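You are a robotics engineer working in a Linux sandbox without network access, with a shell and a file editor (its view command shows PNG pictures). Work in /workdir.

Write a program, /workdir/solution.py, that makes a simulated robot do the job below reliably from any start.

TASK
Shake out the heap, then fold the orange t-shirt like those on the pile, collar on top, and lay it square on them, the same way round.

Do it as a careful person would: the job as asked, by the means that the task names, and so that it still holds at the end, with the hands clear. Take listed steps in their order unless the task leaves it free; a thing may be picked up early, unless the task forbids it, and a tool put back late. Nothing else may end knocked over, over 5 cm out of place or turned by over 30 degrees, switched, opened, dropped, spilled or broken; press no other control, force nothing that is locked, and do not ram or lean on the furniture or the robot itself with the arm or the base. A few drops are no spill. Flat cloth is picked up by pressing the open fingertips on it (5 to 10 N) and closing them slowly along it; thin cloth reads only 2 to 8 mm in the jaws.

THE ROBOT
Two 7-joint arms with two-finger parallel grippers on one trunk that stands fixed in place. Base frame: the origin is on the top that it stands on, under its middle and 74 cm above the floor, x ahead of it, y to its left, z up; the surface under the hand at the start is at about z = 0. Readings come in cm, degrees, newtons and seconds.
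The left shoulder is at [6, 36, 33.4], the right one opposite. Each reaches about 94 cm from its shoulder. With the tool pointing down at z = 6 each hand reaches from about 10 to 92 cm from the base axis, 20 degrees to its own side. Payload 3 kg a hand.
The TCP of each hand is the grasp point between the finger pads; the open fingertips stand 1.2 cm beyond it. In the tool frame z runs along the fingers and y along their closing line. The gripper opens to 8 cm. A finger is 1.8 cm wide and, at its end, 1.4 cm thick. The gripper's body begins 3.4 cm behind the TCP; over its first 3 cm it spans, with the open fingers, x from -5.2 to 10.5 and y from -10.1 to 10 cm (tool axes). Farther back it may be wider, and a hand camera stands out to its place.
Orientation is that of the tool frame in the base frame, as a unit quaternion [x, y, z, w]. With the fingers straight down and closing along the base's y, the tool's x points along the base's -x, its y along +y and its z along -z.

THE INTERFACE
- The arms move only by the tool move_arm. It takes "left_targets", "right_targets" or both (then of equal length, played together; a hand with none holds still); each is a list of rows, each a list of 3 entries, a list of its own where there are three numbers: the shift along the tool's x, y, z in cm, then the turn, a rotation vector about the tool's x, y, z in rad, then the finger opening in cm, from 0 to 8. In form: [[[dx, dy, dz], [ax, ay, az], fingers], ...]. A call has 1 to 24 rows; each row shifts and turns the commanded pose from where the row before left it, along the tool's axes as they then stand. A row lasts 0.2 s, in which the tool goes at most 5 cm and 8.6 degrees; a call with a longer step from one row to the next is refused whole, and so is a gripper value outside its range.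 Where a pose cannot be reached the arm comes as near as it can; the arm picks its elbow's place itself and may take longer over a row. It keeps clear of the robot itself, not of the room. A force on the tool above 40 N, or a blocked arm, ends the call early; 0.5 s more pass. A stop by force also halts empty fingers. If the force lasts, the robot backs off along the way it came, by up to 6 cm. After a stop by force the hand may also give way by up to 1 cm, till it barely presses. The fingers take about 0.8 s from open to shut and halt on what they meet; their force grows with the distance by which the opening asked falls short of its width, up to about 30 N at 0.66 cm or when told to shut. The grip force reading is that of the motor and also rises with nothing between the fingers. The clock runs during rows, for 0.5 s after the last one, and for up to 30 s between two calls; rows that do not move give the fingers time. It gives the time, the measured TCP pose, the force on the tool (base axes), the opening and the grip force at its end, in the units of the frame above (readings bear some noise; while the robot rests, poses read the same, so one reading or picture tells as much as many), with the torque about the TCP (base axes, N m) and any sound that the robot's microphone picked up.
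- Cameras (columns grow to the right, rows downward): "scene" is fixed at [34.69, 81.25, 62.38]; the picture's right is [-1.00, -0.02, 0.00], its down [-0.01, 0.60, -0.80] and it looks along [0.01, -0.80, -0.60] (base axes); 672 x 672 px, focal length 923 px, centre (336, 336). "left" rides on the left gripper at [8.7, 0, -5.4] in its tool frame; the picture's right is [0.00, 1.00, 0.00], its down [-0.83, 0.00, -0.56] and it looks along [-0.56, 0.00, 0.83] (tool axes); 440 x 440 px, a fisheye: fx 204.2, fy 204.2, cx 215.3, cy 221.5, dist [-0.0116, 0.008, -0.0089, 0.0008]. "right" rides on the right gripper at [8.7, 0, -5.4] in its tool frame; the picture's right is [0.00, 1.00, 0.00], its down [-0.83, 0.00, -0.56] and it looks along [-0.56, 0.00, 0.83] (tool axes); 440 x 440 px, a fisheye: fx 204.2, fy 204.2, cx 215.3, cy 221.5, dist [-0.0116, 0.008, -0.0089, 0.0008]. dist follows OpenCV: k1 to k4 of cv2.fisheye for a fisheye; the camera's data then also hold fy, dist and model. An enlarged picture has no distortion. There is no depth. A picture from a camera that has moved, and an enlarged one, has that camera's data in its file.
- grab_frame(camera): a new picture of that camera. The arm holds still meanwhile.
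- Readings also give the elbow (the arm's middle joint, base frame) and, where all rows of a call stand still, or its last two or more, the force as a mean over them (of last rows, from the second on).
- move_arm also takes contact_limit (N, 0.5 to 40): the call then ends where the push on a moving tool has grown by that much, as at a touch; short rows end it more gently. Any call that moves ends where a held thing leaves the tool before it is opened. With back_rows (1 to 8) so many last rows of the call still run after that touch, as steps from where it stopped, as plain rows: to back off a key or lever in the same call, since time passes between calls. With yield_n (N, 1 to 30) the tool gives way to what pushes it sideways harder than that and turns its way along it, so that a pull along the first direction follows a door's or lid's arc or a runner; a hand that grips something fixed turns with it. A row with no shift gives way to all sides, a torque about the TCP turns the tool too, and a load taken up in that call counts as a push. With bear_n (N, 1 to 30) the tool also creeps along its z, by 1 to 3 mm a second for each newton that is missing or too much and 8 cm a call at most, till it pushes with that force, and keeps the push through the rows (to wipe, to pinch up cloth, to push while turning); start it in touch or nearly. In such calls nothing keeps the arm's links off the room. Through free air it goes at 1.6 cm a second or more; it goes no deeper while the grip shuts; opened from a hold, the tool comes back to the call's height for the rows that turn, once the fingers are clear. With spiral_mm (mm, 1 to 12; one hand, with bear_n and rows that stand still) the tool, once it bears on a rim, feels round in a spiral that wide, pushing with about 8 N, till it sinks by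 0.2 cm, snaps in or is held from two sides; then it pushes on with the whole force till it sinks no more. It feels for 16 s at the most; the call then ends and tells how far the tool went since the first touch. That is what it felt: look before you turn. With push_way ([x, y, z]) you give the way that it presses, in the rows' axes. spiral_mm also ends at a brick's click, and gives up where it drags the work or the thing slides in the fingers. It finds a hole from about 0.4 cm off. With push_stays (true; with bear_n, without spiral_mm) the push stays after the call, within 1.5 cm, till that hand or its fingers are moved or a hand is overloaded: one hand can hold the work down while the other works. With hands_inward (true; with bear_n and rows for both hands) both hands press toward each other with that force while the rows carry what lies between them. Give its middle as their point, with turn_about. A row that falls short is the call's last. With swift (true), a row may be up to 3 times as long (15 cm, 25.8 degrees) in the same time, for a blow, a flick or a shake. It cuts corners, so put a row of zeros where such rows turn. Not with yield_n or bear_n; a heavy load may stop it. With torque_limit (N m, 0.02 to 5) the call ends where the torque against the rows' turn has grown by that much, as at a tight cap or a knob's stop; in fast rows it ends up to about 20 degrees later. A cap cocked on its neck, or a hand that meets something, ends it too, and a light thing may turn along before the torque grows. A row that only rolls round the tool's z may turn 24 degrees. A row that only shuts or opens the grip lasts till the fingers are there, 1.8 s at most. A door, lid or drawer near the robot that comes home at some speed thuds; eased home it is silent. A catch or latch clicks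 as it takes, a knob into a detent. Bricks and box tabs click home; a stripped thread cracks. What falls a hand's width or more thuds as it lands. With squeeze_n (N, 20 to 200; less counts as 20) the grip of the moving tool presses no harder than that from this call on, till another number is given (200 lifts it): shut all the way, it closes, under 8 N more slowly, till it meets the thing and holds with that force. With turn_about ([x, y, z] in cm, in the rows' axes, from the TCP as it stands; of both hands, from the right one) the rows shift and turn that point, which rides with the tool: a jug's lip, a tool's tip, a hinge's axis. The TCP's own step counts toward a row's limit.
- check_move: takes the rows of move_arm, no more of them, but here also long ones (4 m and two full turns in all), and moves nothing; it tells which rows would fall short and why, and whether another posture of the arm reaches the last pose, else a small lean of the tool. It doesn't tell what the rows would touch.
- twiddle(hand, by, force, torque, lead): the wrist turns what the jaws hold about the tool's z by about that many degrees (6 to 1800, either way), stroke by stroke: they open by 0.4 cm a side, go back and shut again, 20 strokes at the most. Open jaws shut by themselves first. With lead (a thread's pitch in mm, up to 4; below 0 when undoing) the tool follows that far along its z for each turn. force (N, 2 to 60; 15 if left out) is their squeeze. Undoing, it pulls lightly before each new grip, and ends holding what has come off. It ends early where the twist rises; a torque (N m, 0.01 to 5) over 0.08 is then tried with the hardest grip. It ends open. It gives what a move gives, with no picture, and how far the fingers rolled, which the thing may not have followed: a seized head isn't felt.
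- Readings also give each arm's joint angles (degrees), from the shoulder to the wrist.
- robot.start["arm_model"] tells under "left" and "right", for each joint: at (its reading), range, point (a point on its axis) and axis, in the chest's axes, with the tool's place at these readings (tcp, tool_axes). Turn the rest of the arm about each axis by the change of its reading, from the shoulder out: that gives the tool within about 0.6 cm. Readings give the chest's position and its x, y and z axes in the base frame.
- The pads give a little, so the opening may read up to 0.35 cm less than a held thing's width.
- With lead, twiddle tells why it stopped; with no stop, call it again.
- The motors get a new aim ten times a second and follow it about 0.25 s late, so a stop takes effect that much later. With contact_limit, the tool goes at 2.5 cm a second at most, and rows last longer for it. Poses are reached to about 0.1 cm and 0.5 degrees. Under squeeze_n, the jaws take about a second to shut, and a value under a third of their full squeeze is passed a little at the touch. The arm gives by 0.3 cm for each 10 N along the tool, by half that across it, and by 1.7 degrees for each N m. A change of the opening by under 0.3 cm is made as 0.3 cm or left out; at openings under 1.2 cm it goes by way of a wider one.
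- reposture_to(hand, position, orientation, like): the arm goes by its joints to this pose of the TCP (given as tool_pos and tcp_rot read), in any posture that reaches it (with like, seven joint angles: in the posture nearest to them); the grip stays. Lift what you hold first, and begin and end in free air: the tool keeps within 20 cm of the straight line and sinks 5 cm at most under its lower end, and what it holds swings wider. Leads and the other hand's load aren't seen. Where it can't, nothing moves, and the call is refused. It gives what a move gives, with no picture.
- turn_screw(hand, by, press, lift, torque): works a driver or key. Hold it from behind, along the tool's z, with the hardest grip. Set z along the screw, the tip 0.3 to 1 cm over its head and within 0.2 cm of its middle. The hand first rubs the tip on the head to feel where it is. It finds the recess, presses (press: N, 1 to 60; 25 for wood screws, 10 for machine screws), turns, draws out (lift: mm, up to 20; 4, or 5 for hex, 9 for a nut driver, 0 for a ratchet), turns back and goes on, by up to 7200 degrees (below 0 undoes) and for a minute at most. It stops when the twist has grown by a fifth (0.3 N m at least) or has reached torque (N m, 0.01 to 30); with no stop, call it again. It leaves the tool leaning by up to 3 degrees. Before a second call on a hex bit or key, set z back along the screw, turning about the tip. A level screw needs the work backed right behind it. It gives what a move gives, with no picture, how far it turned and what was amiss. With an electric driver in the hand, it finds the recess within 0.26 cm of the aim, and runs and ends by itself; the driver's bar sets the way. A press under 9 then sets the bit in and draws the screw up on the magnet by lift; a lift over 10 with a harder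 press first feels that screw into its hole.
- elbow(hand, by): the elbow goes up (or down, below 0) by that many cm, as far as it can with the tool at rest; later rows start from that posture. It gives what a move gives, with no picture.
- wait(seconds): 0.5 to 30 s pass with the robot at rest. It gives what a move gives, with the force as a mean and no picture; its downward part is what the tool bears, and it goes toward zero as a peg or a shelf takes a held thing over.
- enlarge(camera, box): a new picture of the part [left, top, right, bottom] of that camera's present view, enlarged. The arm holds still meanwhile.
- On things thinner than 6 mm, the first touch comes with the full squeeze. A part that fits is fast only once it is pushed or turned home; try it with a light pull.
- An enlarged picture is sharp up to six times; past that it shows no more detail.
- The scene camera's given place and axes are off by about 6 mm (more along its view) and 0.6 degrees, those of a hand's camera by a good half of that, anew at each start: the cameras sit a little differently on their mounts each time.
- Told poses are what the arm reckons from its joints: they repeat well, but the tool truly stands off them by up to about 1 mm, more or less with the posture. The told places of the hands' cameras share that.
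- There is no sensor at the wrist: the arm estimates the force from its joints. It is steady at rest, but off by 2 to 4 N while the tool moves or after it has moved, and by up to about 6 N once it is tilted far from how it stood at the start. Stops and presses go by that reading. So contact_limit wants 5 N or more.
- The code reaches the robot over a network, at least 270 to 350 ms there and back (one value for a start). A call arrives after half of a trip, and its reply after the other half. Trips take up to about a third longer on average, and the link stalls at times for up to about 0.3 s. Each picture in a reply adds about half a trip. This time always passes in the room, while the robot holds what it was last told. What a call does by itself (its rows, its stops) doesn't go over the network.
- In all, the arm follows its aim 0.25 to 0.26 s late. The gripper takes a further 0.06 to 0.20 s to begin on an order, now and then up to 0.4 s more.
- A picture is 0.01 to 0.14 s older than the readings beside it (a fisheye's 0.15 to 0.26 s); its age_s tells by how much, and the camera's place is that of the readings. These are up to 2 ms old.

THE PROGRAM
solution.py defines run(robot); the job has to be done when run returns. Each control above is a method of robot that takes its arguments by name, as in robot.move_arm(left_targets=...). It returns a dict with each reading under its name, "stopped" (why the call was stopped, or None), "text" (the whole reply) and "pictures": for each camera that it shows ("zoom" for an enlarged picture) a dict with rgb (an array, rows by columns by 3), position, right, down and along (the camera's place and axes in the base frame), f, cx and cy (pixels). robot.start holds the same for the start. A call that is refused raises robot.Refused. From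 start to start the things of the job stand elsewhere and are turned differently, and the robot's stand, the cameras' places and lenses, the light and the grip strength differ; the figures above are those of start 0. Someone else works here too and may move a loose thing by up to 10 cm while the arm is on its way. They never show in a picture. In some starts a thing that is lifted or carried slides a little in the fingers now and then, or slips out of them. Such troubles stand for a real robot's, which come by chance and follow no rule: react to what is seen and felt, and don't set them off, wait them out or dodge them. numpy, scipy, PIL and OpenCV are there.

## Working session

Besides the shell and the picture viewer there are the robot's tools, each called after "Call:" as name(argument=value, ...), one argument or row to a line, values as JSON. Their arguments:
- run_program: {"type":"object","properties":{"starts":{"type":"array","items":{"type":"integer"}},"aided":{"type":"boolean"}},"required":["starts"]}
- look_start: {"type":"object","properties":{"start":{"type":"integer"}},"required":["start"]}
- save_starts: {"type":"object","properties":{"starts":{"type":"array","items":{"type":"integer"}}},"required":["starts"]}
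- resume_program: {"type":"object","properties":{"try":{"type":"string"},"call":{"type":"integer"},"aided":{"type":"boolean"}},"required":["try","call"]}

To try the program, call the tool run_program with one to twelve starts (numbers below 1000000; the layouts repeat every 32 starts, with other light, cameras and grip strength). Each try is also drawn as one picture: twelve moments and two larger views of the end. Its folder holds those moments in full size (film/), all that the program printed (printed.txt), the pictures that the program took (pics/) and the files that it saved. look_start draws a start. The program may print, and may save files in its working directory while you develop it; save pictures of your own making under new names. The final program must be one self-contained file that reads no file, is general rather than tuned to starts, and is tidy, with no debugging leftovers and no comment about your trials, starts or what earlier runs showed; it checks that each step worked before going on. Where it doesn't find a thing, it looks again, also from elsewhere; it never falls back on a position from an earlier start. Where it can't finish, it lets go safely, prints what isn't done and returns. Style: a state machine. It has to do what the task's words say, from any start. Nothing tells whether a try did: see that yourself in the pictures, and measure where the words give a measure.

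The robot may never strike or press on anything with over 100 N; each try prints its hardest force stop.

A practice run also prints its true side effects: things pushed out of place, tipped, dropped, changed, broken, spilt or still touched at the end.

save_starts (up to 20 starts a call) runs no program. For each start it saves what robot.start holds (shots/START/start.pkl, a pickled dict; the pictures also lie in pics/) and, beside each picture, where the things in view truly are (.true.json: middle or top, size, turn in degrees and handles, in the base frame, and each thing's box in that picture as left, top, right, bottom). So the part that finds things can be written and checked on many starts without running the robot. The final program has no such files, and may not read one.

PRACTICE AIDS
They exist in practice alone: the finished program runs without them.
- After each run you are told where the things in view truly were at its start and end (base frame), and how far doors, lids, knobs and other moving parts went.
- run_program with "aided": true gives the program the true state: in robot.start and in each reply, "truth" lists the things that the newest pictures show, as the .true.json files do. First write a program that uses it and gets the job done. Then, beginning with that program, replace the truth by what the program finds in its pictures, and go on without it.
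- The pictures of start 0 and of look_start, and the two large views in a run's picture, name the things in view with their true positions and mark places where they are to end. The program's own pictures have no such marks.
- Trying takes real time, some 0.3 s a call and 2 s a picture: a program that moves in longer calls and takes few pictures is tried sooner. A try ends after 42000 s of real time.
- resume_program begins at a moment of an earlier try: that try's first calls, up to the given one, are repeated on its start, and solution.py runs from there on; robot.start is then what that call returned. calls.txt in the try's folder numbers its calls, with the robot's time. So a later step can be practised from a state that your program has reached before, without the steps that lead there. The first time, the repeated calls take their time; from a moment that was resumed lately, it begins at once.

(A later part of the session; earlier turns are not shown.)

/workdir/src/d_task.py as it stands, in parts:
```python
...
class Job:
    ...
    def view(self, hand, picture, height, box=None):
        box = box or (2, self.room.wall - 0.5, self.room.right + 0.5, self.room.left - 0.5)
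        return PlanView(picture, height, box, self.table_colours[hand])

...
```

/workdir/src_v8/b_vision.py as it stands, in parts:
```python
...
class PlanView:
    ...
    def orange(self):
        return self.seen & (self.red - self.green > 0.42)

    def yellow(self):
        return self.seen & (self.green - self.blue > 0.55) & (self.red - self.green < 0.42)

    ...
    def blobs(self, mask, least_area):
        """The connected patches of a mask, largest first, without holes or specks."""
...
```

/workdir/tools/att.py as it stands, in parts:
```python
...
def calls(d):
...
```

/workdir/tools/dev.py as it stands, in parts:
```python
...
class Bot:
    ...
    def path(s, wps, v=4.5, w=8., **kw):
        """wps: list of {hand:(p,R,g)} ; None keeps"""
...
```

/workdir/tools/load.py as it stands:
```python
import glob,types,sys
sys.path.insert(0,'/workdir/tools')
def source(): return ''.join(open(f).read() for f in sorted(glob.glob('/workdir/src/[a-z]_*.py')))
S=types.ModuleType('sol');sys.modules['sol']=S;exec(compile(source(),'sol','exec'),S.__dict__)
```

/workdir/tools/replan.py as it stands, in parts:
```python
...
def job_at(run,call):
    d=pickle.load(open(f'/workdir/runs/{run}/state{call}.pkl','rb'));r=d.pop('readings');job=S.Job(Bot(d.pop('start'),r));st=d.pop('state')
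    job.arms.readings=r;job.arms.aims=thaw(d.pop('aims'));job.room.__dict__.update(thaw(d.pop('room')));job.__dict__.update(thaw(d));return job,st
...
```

```bash
cd /workdir && cp -r src src_v8b && cat tools/hooks.py && cat tools/t_check.py && cat /tmp/elb.py && cat tools/mock.py
```

```text
# ======== dev hooks
import pickle, os, re, sys, time, copy
np.set_printoptions(precision=1, suppress=True, linewidth=200)
CFG = __CFG__
START = int(re.search(r'start(\d+)', os.getcwd()).group(1))
class Spy:
    def __init__(s, robot, n):
        s.r = robot; s.start = robot.start; s.Refused = robot.Refused; s.n = n; s.pics = []; s.tag = ''; s.t = 0; s.truth = None
    def __getattr__(s, name):
        def call(**kw):
            s.n += 1
            r = getattr(s.r, name)(**kw)
            s.t = r.get('time_s', s.t)
            for k, p in r.get('pictures', {}).items():
                s.truth = r.get('truth'); s.pics.append(dict(p, tag=s.tag, truth=s.truth, call=s.n, cam=kw.get('camera'), zoom=k == 'zoom'))
            if 'left_tool_pos' in r:
                extra = [k for k in r if 'short' in k or 'reach' in k or 'clear' in k or 'sound' in k or 'heard' in k]
                f = lambda v: ','.join('%.1f' % x for x in v)
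                A = getattr(s, 'arms', None)
                open('log.txt', 'a').write(f"{s.n} {s.tag} {name} t={s.t} n={len(kw.get('left_targets') or kw.get('right_targets') or [])} " + ' '.join(
                    f"{h[0].upper()}({f(r[h+'_tool_pos'])}) g{r[h+'_finger_gap']} F({f(r[h+'_contact_force'])}) J({','.join('%.0f'%x for x in r[h+'_joint angles'])})" for h in HANDS)
                    + f" {r['stopped'] or ''} {[(k, r[k]) for k in extra] or ''}\n")
            return r
        return call
def say(*a):
    open('notes.txt', 'a').write(' '.join(str(x) for x in a) + '\n')
def shirt_truth(spy):
    for t in spy.truth or []:
        if t['name'].startswith('orange'): return t
class Stop(Exception): pass
def run(robot):
    res = CFG.get('resume')
    if res:
        d = pickle.load(open(f'/workdir/runs/{res[0]}/state{res[1]}.pkl', 'rb'))
        spy = Spy(robot, res[1]); now = robot.start; spy.start = d.pop('start'); job = Job(spy)
        first = d.pop('state'); job.arms.readings = d.pop('readings'); job.arms.aims = d.pop('aims'); job.room.__dict__.update(d.pop('room')); job.__dict__.update(thaw(d))
        job.room.pile = thaw(job.room.pile); job.arms.aims = thaw(job.arms.aims); first = CFG.get('first', first)
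    else:
        spy = Spy(robot, 0); job = Job(spy); first = None
    t0 = time.time(); trail = []
    def wrap(name):
        inner = getattr(job, name)
        def state():
            spy.tag = name
            d = {k: freeze(v) for k, v in job.__dict__.items() if k not in ('arms', 'room') and not callable(v)}
            d.update(start=spy.start, state=name, readings=job.arms.readings, aims=freeze(job.arms.aims), room=freeze(job.room.__dict__))
            pickle.dump(d, open(f'state{spy.n}.pkl', 'wb'))
            trail.append(f'{name}@{spy.n}')
            say('==', name, 'call', spy.n, 't', spy.t, 'real %.0f' % (time.time() - t0))
            if name in CFG.get('stop', ()) or sum(t.startswith(name + '@') for t in trail) > CFG.get('limit', {}).get(name, 99) or time.time() - t0 > CFG.get('real', 1e9): raise Stop
            try: return inner()
            except Trouble as e: say('   TROUBLE', e); raise
            finally:
                pickle.dump(spy.pics, open('pics.pkl', 'wb'))
                for k in ('ends', 'hem', 'spread', 'packet'):
                    if getattr(job, k, None) is not None and repr(getattr(job, k)) != seen.get(k): seen[k] = repr(getattr(job, k)); say('  ', k, re.sub(r'(\.\d\d)\d+', r'\1', seen[k]).replace('array', '').replace('np.float64', ''))
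                t = shirt_truth(spy)
                if name == 'inspect_sides': say('   over', [np.array(job.overhangs(h)).ravel() for h in HANDS])
                if name in ('inspect_packet', 'check') and job.packet: say('   excess %.1f' % job.packet.excess(job.shirt.outline), 'off', job.room.pile.local(job.packet.centre), 'turn %.1f' % (bearing(job.packet.forward) - bearing(job.room.pile.forward)), 'pile %.1f %.1f' % (job.room.pile.length, job.room.pile.width), 'sun', (lambda p: p is not None and job.packet.local(p) - [job.packet.length / 2, 0])(find_sun(job.shirt)))
                if t and name in job.LOOKING_STATES: say('   open', t['lies_open'], 'top', t['top_z'], 'neck', t.get('neck'))
        setattr(job, name, state)
    seen = {}
    for name in STATES: wrap(name)
    if 'setup' in globals(): setup(job, spy)
    try: job.run(first) if first else job.run()
    except Stop: pass
    print(' '.join(trail), 't', spy.t, 'real %.0f' % (time.time() - t0))
def freeze(v):
    if isinstance(v, dict): return {k: freeze(x) for k, x in v.items()}
    if type(v).__name__ == 'PlanView': return ('obj', 'PlanView', dict(origin=v.origin))
    if type(v).__name__ == 'Shape': return ('obj', 'Shape', freeze({k: (x.astype('f4') if k == 'depths' else x) for k, x in v.__dict__.items() if k not in ('mask',)}))
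    if type(v).__name__ in ( 'Box', 'Aim', 'Hem', 'Spread'): return ('obj', type(v).__name__, freeze(v.__dict__))
    if isinstance(v, list): return [freeze(x) for x in v]
    return v
def thaw(v):
    if isinstance(v, dict): return {k: thaw(x) for k, x in v.items()}
    if isinstance(v, list): return [thaw(x) for x in v]
    if isinstance(v, tuple) and len(v) == 3 and isinstance(v[0], str) and v[0] == 'obj':
        o = object.__new__(globals()[v[1]]); o.__dict__.update(thaw(v[2])); return o
    return v
STATES = ['survey', 'inspect', 'hang', 'shake_open', 'spread_out', 'inspect_sides', 'fold_side', 'draw_in', 'fold_hem', 'inspect_packet', 'stack', 'check', 'recover', 'give_up']
# t_check.py RUN.. : the final check's measures, with the present source
import sys,glob,pickle,numpy as np
sys.path.insert(0,'/workdir/tools')
from replan import job_at,S
for run in sys.argv[1:]:
  for d in sorted(glob.glob(f'/workdir/runs/{run}_start*')):
    P=pickle.load(open(d+'/pics.pkl','rb')); calls=sorted(int(f.split('state')[1][:-4]) for f in glob.glob(d+'/state*.pkl'))
    for p in P:
        if p['tag']!='check' or not p['zoom']: continue
        job,st=job_at(d.split('/')[-1],max(c for c in calls if c<p['call'])); pile=job.room.pile
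        shirt=job.orange_things(p['cam'],p,S.PILE_HEIGHT+1.0)[0]; laid=S.box_around(shirt,pile.forward)
        sizes=S.vec(laid.length-pile.length,laid.width-pile.width)-S.PILE_RIM; edges=np.abs(pile.local(laid.centre))+np.abs(sizes)/2
        show=max((laid.excess(q.outline) for q in shirt.view.blobs(shirt.view.teal(),10)),default=0); sun=S.find_sun(shirt); c=S.find_collar(shirt,-laid.forward)
        t=[t for t in p['truth'] or [] if t['name'].startswith('orange')]
        print(d[-7:],p['call'],'LW %.1f %.1f'%(laid.length,laid.width),'sizes',sizes,'off',pile.local(laid.centre),'edges',edges,'teal %.1f'%show,'excess %.1f'%laid.excess(shirt.outline),'turn %.1f'%S.wrapped(S.bearing(laid.forward)-S.bearing(pile.forward)),'sun',sun is not None and laid.local(sun)-[laid.length/2-S.SUN_DOWN,0],'collar',c is not None and round(laid.local(c)[1],1),'top',t and t[0]['top_z'])
import sys; sys.path.insert(0,'/workdir/tools')
from armlog import *
LEFT={**{i:55 for i in range(32)},4:60,8:60,10:60,21:60,7:65,14:65,18:65,30:65,16:70}
out=[]
for run in sys.argv[1:]:
    prev=None
    for st,l,J in read(run):
        for h in J:
            c=chain(h,J[h]); E=c[1]; L=LEFT[int(st)%32]
            out.append((h,run,st,l.split()[0],l.split()[1],abs(E[1]),E[2],E[1]-(L-132) if h=='right' else 0,J[h][:3],prev and prev[0]==st and prev[1][h][:3],c[-1],swivel(h,c)))
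        prev=(st,J)
for h in ('right','left'):
    rows=sorted([o for o in out if o[0]==h],key=lambda o:-o[5])
    print(h)
    for o in rows[:22]: print(' ',o[1],o[2],o[3],o[4],'|y| %.1f z %.1f gap %.1f'%o[5:8],o[8],'from',o[9],o[10],'sw %.0f'%o[11])
from load import S;from data import *;from layouts import WALL
import numpy as np,cv2,sys,time
from scipy.spatial.transform import Rotation as Rot
np.set_printoptions(precision=1,suppress=True,linewidth=200)
D=survey()
LEFT={**{i:55 for i in range(32)},4:60,8:60,10:60,21:60,7:65,14:65,18:65,30:65,16:70}
HALF=[(0,.8),(3,.55),(5,0),(6,.7),(13.5,4.3),(23.5,10.5),(19.5,18.3),(15.6,17)]
def flat(L,l=None,r=None):
    side=lambda w:[(v,u) for u,v in HALF]+[(L,15.6)] if w is None else [(v,u) for u,v in HALF[:4]]+[(2.2,w),(L,w)]
    return np.array(side(l)+[(v,-u) for v,u in side(r)[::-1]])
PULL=True
class Mock:
    class Refused(Exception): pass
    def __init__(m,s):
        m.start=start(s);m.s=s;m.r={k:v for k,v in m.start.items() if k not in('pictures','arm_model')};m.rows=0;m.calls=0;m.log=[]
        m.tc={h:S.PlanView(m.start['pictures'][h],0,(22,48,-10,50)).table_colour for h in S.HANDS}
        v=S.PlanView(D[s][1],4,(10,WALL[s]-1,LEFT[s]-132,0),m.tc['right']);m.pile=v.blobs(v.teal(),200)[0].outline
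        v=S.PlanView(D[s][1],8,(10,WALL[s]-1,LEFT[s]-132,0),m.tc['right']);m.pot=v.blobs(v.orange(),50)[0].outline
        t=thing(D[s][0],'orange');t0=thing(D[0][3],'orange');v=S.PlanView(D[0][3],.6,(20,64,10,54),S.PlanView(start(0)['pictures']['left'],0,(22,48,-10,50)).table_colour)
        o=v.blobs(v.orange(),100)[0].outline-t0['centre'][:2];a=np.radians(S.bearing(np.subtract(t['neck'],t['centre']))-S.bearing(np.subtract(t0['neck'],t0['centre'])))
        m.shirt=o@np.array([[np.cos(a),np.sin(a)],[-np.sin(a),np.cos(a)]])+t['centre'][:2];m.z=.6;m.print=False
    def move_arm(m,left_targets=None,right_targets=None,**k):
        if m.job.trail: m.trail=list(m.job.trail)
        m.calls+=1;m.rows+=len(left_targets or right_targets);r=dict(m.r);f=3 if k.get('swift') else 1
        for h,rows in(('left',left_targets),('right',right_targets)):
            if not rows: continue
            assert len(rows)<=24
            p=np.array(r[h+'_tool_pos']);R=Rot.from_quat(r[h+'_tcp_rot'])
            for d,a,g in rows:
                assert np.linalg.norm(d)<=5*f and np.degrees(np.linalg.norm(a))<=8.6*f and 0<=g<=8,(d,a,g)
                p=p+R.apply(d);R=R*Rot.from_rotvec(a)
                if g>.65 and r[h+'_finger_gap']<.65: m.rel[h]=p.copy();m.log.append((m.job.state,'rel',h,p,R))
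                r[h+'_finger_gap']=max(g,.6)
            if 'bear_n' in k and g>0: m.log.append((m.job.state,'pin',h,p,R))
            r[h+'_tool_pos']=p.tolist();r[h+'_tcp_rot']=R.as_quat().tolist();r[h+'_elbow']=[0,0,99]
        r['stopped']=None;m.r=r
        if m.rel: m.script();m.rel={}
        return r
    rel={}
    def script(m):
        st=m.job.state;c=np.mean(list(m.rel.values()),0)[:2]
        if st=='hang': m.shirt=c+np.array([(0,-2),(6,15),(6,32),(0,44),(-4,36),(-7,20)])
        if st=='shake_open':
            x=m.trail[-3]['left'].place[0]-1;L=min(31,x-c[0]+4);m.N=c[0];m.shirt=np.array([x-L,c[1]])+np.array([(0,23),(3,22),(7,15.6),(L,15.6),(L,-15.6),(7,-15.6),(3,-22),(0,-23)])
        if st=='spread_out':
            x=m.trail[4]['left'].place[0];tip=max(x,c[0]-39.8);m.L=min(43,WALL[m.s]-.6-tip);m.o=np.array([tip,c[1]+.5]);m.shirt=m.o+flat(m.L)*[1,1];m.print=False;m.w={};m.T=x
        if st=='draw_in':
            P=[p for s_,k,h,p,R in m.log if s_==st and k=='pin'][-2:];d=np.mean(P,0)[0]-c[0];m.L-=d-.7;m.crew+=' draw%.0f@%.0f'%(d,np.mean(P,0)[0]-m.o[0]);m.shirt=m.o+flat(m.L,8.6,8.6)
        if st=='fold_hem': m.crew+=' g%.1f %s'%(np.mean([p[0] for s_,k,h,p,R in m.log if s_==st and k=='pin'][-2:])-m.o[0],'END' if abs(m.log[-1][4].as_matrix()[0,1])>.85 else 'side');m.shirt=m.o+flat(22.2,9,9)
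        if st=='fold_side': m.w[m.job.side]=8.7;m.crew=getattr(m,'crew','')+' '+''.join(h[0] for h in sorted(m.rel,key=lambda h:m.rel[h][0]));m.shirt=m.o+flat(m.L,m.w.get('left'),m.w.get('right'))
        if st=='stack': m.shirt=m.pile;m.z=5.7;m.print=True
    def elbow(m,**k): return m.r
    def reposture_to(m,**k): return m.r
    def wait(m,**k): return m.r
    def render(m,h):
        cam=m.job.arms.camera(h);u,v=np.meshgrid(np.arange(440.),np.arange(440.));x=(u-cam['cx'])/cam['f'];y=(v-cam['cy'])/cam['fy'];d=np.hypot(x,y)+1e-9;th=d*(1+.0116*d*d)
        ray=(np.sin(th)*x/d)[...,None]*cam['right']+(np.sin(th)*y/d)[...,None]*cam['down']+np.cos(th)[...,None]*cam['along']
        hit=lambda z:cam['position'][:2]+ray[...,:2]*((z-cam['position'][2])/np.minimum(ray[...,2],-1e-3))[...,None]
        P=hit(0);im=np.ones((440,440,3));im[(P[...,0]>WALL[m.s])|(P[...,1]>LEFT[m.s])|(P[...,1]<LEFT[m.s]-133)]=(1.52,1.23,1)
        for poly,z,c in((m.pile,4,(1.1,1.33,1.15)),(m.pot,8,(1.3,.65,.4)),(m.shirt,m.z,(1.9,.95,.55))):
            T=cv2.fillPoly(np.zeros((1000,2000),'u1'),[((poly+[0,100])[:,::-1]*10).round().astype('i4')],1);Q=hit(z)
            im[cv2.remap(T,((Q[...,1]+100)*10).astype('f4'),(Q[...,0]*10).astype('f4'),0)>0]=c
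        if m.print: im[np.linalg.norm(hit(m.z)-m.job.room.pile.place(-2.7,0),axis=-1)<2]=(2,1.8,.5)
        return dict(cam,rgb=np.clip(im*m.tc[h],0,255).astype('u1'))
    def grab_frame(m,camera): m.calls+=1;return {'pictures':{camera:m.render(camera)}}
    def enlarge(m,camera,box): m.calls+=1;return {'pictures':{'zoom':m.render(camera)}}
def go(s,verbose=False):
    m=Mock(s);t=time.process_time();m.job=job=S.Job(m);trail=[]
    for n in ('survey', 'inspect', 'hang', 'shake_open', 'spread_out', 'inspect_sides', 'fold_side', 'draw_in', 'fold_hem', 'inspect_packet', 'stack', 'check', 'recover', 'give_up'):
        if not hasattr(job,n): continue
        def w(n=n,f=getattr(job,n)):
            job.state=n;trail.append(n[:6])
            if n=='recover' or len(trail)>26: raise KeyError
            return f()
        setattr(job,n,w)
    try: job.run()
    except KeyError: pass
    print(s,'wall',WALL[s],trail[-2:],len(trail),'N %.0f T %.1f top %.0f,%.0f L %.0f'%(getattr(m,'N',0),getattr(m,'T',0),*getattr(m,'o',(0,0)),getattr(m,'L',0)),getattr(m,'crew',''),'rows',m.rows,'calls',m.calls,'cpu %.0f'%(time.process_time()-t),'|',*['%s.%s.%s(%d,%d)'%(st[-4:],k,h[0],*l) for st,k,h,p,R in m.log for z in[-R.as_matrix()[:,2]] for l in[np.round(S.unit(z[:2])*np.degrees(np.arccos(min(z[2],1))))] if np.linalg.norm(l)>22 and k=='pin'])
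    if verbose:
        for st,k,h,p,R in m.log: M=R.as_matrix();print('   ',st,k,h,p,'cam dir',M[:2,0],'lean',S.unit(-M[:2,2])*np.degrees(np.arccos(min(-M[2,2],1))))
if __name__=='__main__':
    ss=[int(a) for a in sys.argv[1:]] or range(32)
    for s in ss: go(s,len(ss)==1)
```

```bash
cd /workdir && cat > /tmp/yel.py <<'E'
import sys,glob,pickle,numpy as np
sys.path.insert(0,'/workdir/tools')
from replan import job_at,S
for run in ('029','028'):
  for d in sorted(glob.glob(f'/workdir/runs/{run}_start*')):
    P=pickle.load(open(d+'/pics.pkl','rb')); calls=sorted(int(f.split('state')[1][:-4]) for f in glob.glob(d+'/state*.pkl'))
    job,st=job_at(d.split('/')[-1],calls[3]); out=[]
    for p in P:
        if not p['zoom']: continue
        v=job.view(p['cam'],p,0.6)
        a=v.blobs(v.orange()|v.yellow(),60); b=v.blobs(v.orange(),60)
        if a and b and abs(a[0].area-b[0].area)>1.5: out.append('%s:%d %.0f/%.0f'%(p['tag'][-5:],p['call'],a[0].area,a[0].area-b[0].area))
    print(d[-7:],out)
E
python3 /tmp/yel.py; grep -n "" runs/029_start498/log.txt | sed -n 1,200p | awk '{print}' | cut -c1-230 | sed -n 38,75p
```

```text
tart480 []
tart483 []
tart484 []
tart490 ['spect:129 400/47']
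tart491 ['spect:119 662/15']
tart492 ['check:109 523/14']
tart496 []
tart497 []
tart498 []
tart502 []
tart509 []
tart510 []
tart448 []
tart450 []
tart451 []
tart452 []
tart455 []
tart457 []
tart458 []
tart460 []
tart462 []
tart467 []
tart470 []
tart477 []
38:49 fold_side move_arm t=119.7 n=13 L(49.0,21.1,13.0) g3.5 F(-1.6,0.2,-1.3) J(22,5,-4,152,-11,14,30) R(21.6,23.9,13.1) g3.47 F(1.1,2.1,0.9) J(41,32,37,115,-44,39,105)  
39:50 fold_side elbow t=121.2 n=0 L(49.0,21.1,13.0) g3.5 F(-1.3,-0.1,-1.2) J(22,5,-4,152,-11,14,31) R(21.6,23.9,13.1) g3.47 F(0.1,1.4,-0.3) J(59,27,18,116,-30,34,97)  
40:51 fold_side move_arm t=123.3 n=6 L(48.5,21.1,2.7) g3.5 F(-0.8,-0.5,-0.3) J(27,24,-12,145,-44,4,62) R(21.6,24.0,2.4) g3.47 F(-0.3,0.3,0.8) J(60,42,16,109,-30,32,96)  
41:52 fold_side move_arm t=125.6 n=7 L(48.7,21.0,1.8) g3.5 F(-2.1,-1.3,5.7) J(27,26,-12,144,-45,3,63) R(21.6,24.1,1.7) g3.47 F(0.0,-0.5,6.4) J(60,43,16,108,-30,32,96)  
42:53 fold_side move_arm t=128.2 n=8 L(48.8,19.5,1.7) g0.37 F(-1.4,1.0,1.2) J(29,27,-12,143,-44,4,64) R(21.7,22.4,1.8) g0.47 F(0.8,1.0,2.5) J(60,41,15,112,-31,30,97)  
43:54 fold_side move_arm t=131.3 n=10 L(49.1,11.1,2.6) g0.37 F(-0.4,0.9,0.4) J(56,30,-22,133,-51,22,87) R(22.1,8.7,2.6) g0.43 F(1.5,1.7,1.3) J(58,31,14,126,-26,45,92)  
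44:55 fold_side move_arm t=138.6 n=7 L(48.1,10.1,5.1) g2.94 F(-0.8,0.5,-0.9) J(57,26,-21,135,-49,25,85) R(21.8,9.7,5.4) g3.01 F(2.2,-0.2,1.1) J(58,28,16,126,-24,49,90)  
45:56 fold_side move_arm t=140.3 n=4 L(48.1,10.1,11.2) g2.94 F(-1.3,0.0,-0.6) J(53,16,-16,136,-39,35,72) R(21.8,9.8,11.4) g3.01 F(1.1,0.2,0.4) J(64,37,14,101,-21,93,87)  
46:57 inspect_sides move_arm t=144.3 n=15 L(34.7,5.9,38.0) g7.97 F(-0.2,0.6,-1.6) J(46,-20,-3,132,6,76,42) R(36.0,-22.9,38.1) g8.0 F(0.5,1.5,1.0) J(42,-41,-16,146,-8,78,32)  
47:60 fold_side move_arm t=148.5 n=8 L(49.1,-7.6,13.1) g3.47 F(-0.5,1.8,-0.9) J(52,24,-6,121,-18,26,62) R(22.6,-12.8,12.9) g3.5 F(0.7,0.9,-1.2) J(63,-14,-19,168,31,40,18)  
48:61 fold_side move_arm t=150.6 n=6 L(48.7,-7.5,2.4) g3.47 F(-0.5,0.0,-0.3) J(54,38,-9,118,-23,14,70) R(22.9,-12.6,2.4) g3.5 F(-0.6,1.0,1.5) J(80,14,-16,164,60,15,4)  
49:62 fold_side move_arm t=152.9 n=7 L(49.0,-7.5,1.6) g3.5 F(-2.6,1.7,8.0) J(54,40,-9,117,-23,14,69) R(22.8,-12.7,1.9) g3.47 F(-0.6,1.4,5.4) J(79,16,-15,163,64,15,1)  
50:63 fold_side move_arm t=155.3 n=8 L(49.1,-6.0,1.6) g0.4 F(-1.3,-0.9,2.5) J(53,39,-9,119,-24,13,69) R(22.7,-11.1,2.0) g0.31 F(1.3,1.3,2.6) J(80,16,-15,161,61,15,6)  
51:64 fold_side move_arm t=158.3 n=10 L(49.2,1.8,2.9) g0.4 F(-0.2,0.7,0.1) J(65,35,-24,126,-33,21,76) R(22.5,5.2,2.9) g0.31 F(2.4,2.9,2.3) J(111,28,-34,144,18,15,62)  
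52:65 fold_side move_arm t=160.8 n=7 L(48.1,1.1,5.5) g2.98 F(-0.3,2.1,-0.6) J(67,31,-24,127,-33,24,76) R(21.9,5.4,5.9) g3.01 F(1.7,2.2,1.0) J(117,24,-41,146,14,19,66)  
53:66 fold_side move_arm t=162.3 n=3 L(48.2,1.0,11.6) g2.98 F(-0.5,1.3,-1.3) J(67,22,-23,129,-32,32,72) R(21.9,5.4,11.9) g3.01 F(0.9,2.2,2.6) J(138,14,-64,154,-3,11,79)  
54:67 inspect_sides elbow t=163.5 n=0 L(48.2,1.0,11.6) g2.98 F(-0.5,1.5,-1.5) J(67,22,-23,129,-32,32,72) R(21.9,5.5,11.9) g3.01 F(1.2,2.1,2.7) J(138,14,-64,154,-3,11,79)  
55:68 inspect_sides elbow t=165.0 n=0 L(48.2,1.0,11.6) g2.98 F(-0.5,1.4,-1.5) J(67,22,-23,129,-32,32,72) R(22.0,5.4,11.9) g3.01 F(0.6,1.8,2.8) J(125,10,-55,153,-22,12,93)  
56:69 inspect_sides move_arm t=169.7 n=12 L(37.5,5.5,32.8) g8.0 F(-0.8,0.2,-1.4) J(49,-15,-7,134,5,68,40) R(33.0,-16.3,32.6) g8.0 F(1.6,1.6,0.4) J(87,-57,-48,153,-33,74,65) stopped in row 12 (right hand): the arm was blocked (fore
57:70 inspect_sides reposture_to t=171.7 n=0 L(37.5,5.5,32.8) g8.0 F(-0.5,0.7,-1.3) J(49,-15,-7,134,5,68,40) R(33.0,-16.3,32.7) g8.0 F(2.0,0.8,0.3) J(55,-41,-21,155,-7,64,42)  
58:71 inspect_sides move_arm t=173.2 n=3 L(34.8,6.5,38.0) g8.0 F(-0.2,-0.3,-1.3) J(49,-21,-6,133,5,76,42) R(36.0,-22.5,38.0) g8.0 F(1.6,1.1,0.4) J(51,-44,-25,148,-11,76,36)  
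59:72 inspect_sides reposture_to t=174.9 n=0 L(34.8,6.5,38.0) g8.0 F(-1.3,-1.3,-0.9) J(49,-21,-6,133,5,76,42) R(36.0,-22.5,38.0) g8.0 F(-0.1,0.5,1.1) J(28,-40,-6,148,2,75,23)  
60:75 draw_in move_arm t=181.1 n=9 L(42.8,14.5,13.0) g4.99 F(0.5,-0.8,0.3) J(43,3,-14,151,36,28,39) R(43.9,-1.9,13.1) g4.99 F(0.5,2.2,0.6) J(49,13,-8,137,36,29,-32)  
61:76 draw_in move_arm t=183.1 n=5 L(43.0,15.3,3.6) g4.99 F(-0.2,0.8,-1.2) J(38,20,-8,145,70,24,6) R(44.3,-2.4,3.4) g4.99 F(0.7,0.2,-0.8) J(46,27,-4,133,38,20,-34)  
62:77 draw_in move_arm t=185.3 n=7 L(42.9,14.7,2.1) g5.02 F(-1.1,5.3,10.5) J(38,23,-7,143,71,23,5) R(44.1,-2.1,2.0) g4.99 F(-0.2,-2.6,7.4) J(46,30,-3,132,39,18,-34)  
63:78 draw_in move_arm t=188.3 n=8 L(43.4,13.7,1.9) g0.0 F(-1.0,0.6,0.0) J(38,24,-6,142,73,23,4) R(43.4,-1.3,1.8) g0.31 F(1.4,1.7,-0.2) J(46,30,-2,132,39,18,-34)  
64:79 recover move_arm t=189.4 n=1 L(43.3,13.7,2.9) g0.0 F(-0.2,-0.1,-1.9) J(39,22,-7,142,71,24,6) R(43.3,-1.3,2.8) g0.31 F(0.8,2.2,-0.9) J(47,28,-3,133,38,19,-33)  
65:80 recover move_arm t=192.4 n=7 L(43.5,14.8,5.7) g3.01 F(-0.6,-0.4,-0.8) J(39,17,-9,145,64,25,11) R(43.6,-1.9,5.7) g3.01 F(1.7,2.9,0.0) J(48,24,-5,135,35,22,-30)  
66:81 recover move_arm t=193.7 n=2 L(43.5,14.8,11.7) g3.01 F(-0.7,0.4,-1.1) J(40,7,-14,147,45,35,28) R(43.5,-1.9,11.7) g3.01 F(1.0,2.6,-0.5) J(50,15,-9,137,28,28,-24)  
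67:82 inspect_sides move_arm t=196.8 n=10 L(35.4,6.4,38.0) g8.0 F(0.0,1.3,-1.1) J(52,-20,-9,132,4,76,43) R(36.1,-22.6,37.9) g8.0 F(0.8,1.0,-0.8) J(41,-37,-16,144,-5,81,30)  
68:85 draw_in move_arm t=203.7 n=13 L(39.0,10.1,25.5) g6.51 F(-0.7,-0.7,-0.7) J(65,-20,-32,152,7,42,-40) R(39.9,-12.1,25.6) g6.42 F(0.6,1.0,0.4) J(57,-20,-27,152,10,43,3)  
69:86 draw_in move_arm t=207.5 n=12 L(42.7,13.7,12.9) g4.99 F(-1.5,0.7,-0.4) J(84,6,-54,150,42,30,-146) R(43.7,-1.6,13.1) g4.93 F(0.2,1.8,0.1) J(67,14,-26,137,44,31,-36)  
70:87 draw_in move_arm t=211.3 n=5 L(43.0,14.6,3.7) g4.99 F(-0.7,0.1,-0.1) J(-11,25,38,149,36,10,-151) R(43.9,-2.2,3.2) g4.93 F(0.9,2.1,1.1) J(66,30,-19,133,56,19,-46)  
71:88 draw_in move_arm t=213.7 n=7 L(43.1,14.7,2.1) g4.99 F(-1.1,0.6,0.0) J(-9,28,35,148,35,8,-149) R(44.0,-2.3,1.9) g4.93 F(1.5,1.5,0.5) J(64,32,-18,132,57,18,-46) stopped in row 7 (right hand): the arm was blocked; the commanded
72:89 recover move_arm t=214.8 n=1 L(43.1,14.6,3.1) g4.99 F(-1.3,0.2,-1.6) J(-10,26,36,148,35,9,-149) R(43.9,-2.2,2.8) g4.93 F(1.6,0.6,0.7) J(65,30,-19,133,56,19,-45)  
73:90 recover move_arm t=217.3 n=7 L(43.4,15.7,5.9) g3.01 F(-0.3,0.0,-2.0) J(-13,20,38,150,36,14,-149) R(44.0,-2.7,5.8) g3.04 F(1.0,2.2,-0.1) J(67,25,-22,135,50,21,-41)  
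74:91 recover move_arm t=218.6 n=2 L(43.3,15.7,12.0) g3.01 F(-0.3,0.4,-0.8) J(-17,6,43,152,40,25,-149) R(43.9,-2.8,11.8) g3.04 F(0.4,1.3,-0.1) J(70,16,-29,136,37,32,-31)  
75:92 inspect_sides elbow t=219.8 n=0 L(43.3,15.7,12.0) g3.01 F(-0.5,0.3,-0.9) J(-17,6,43,151,40,25,-149) R(44.0,-2.7,11.8) g3.04 F(0.3,1.2,0.0) J(70,16,-29,136,37,32,-31)  
```

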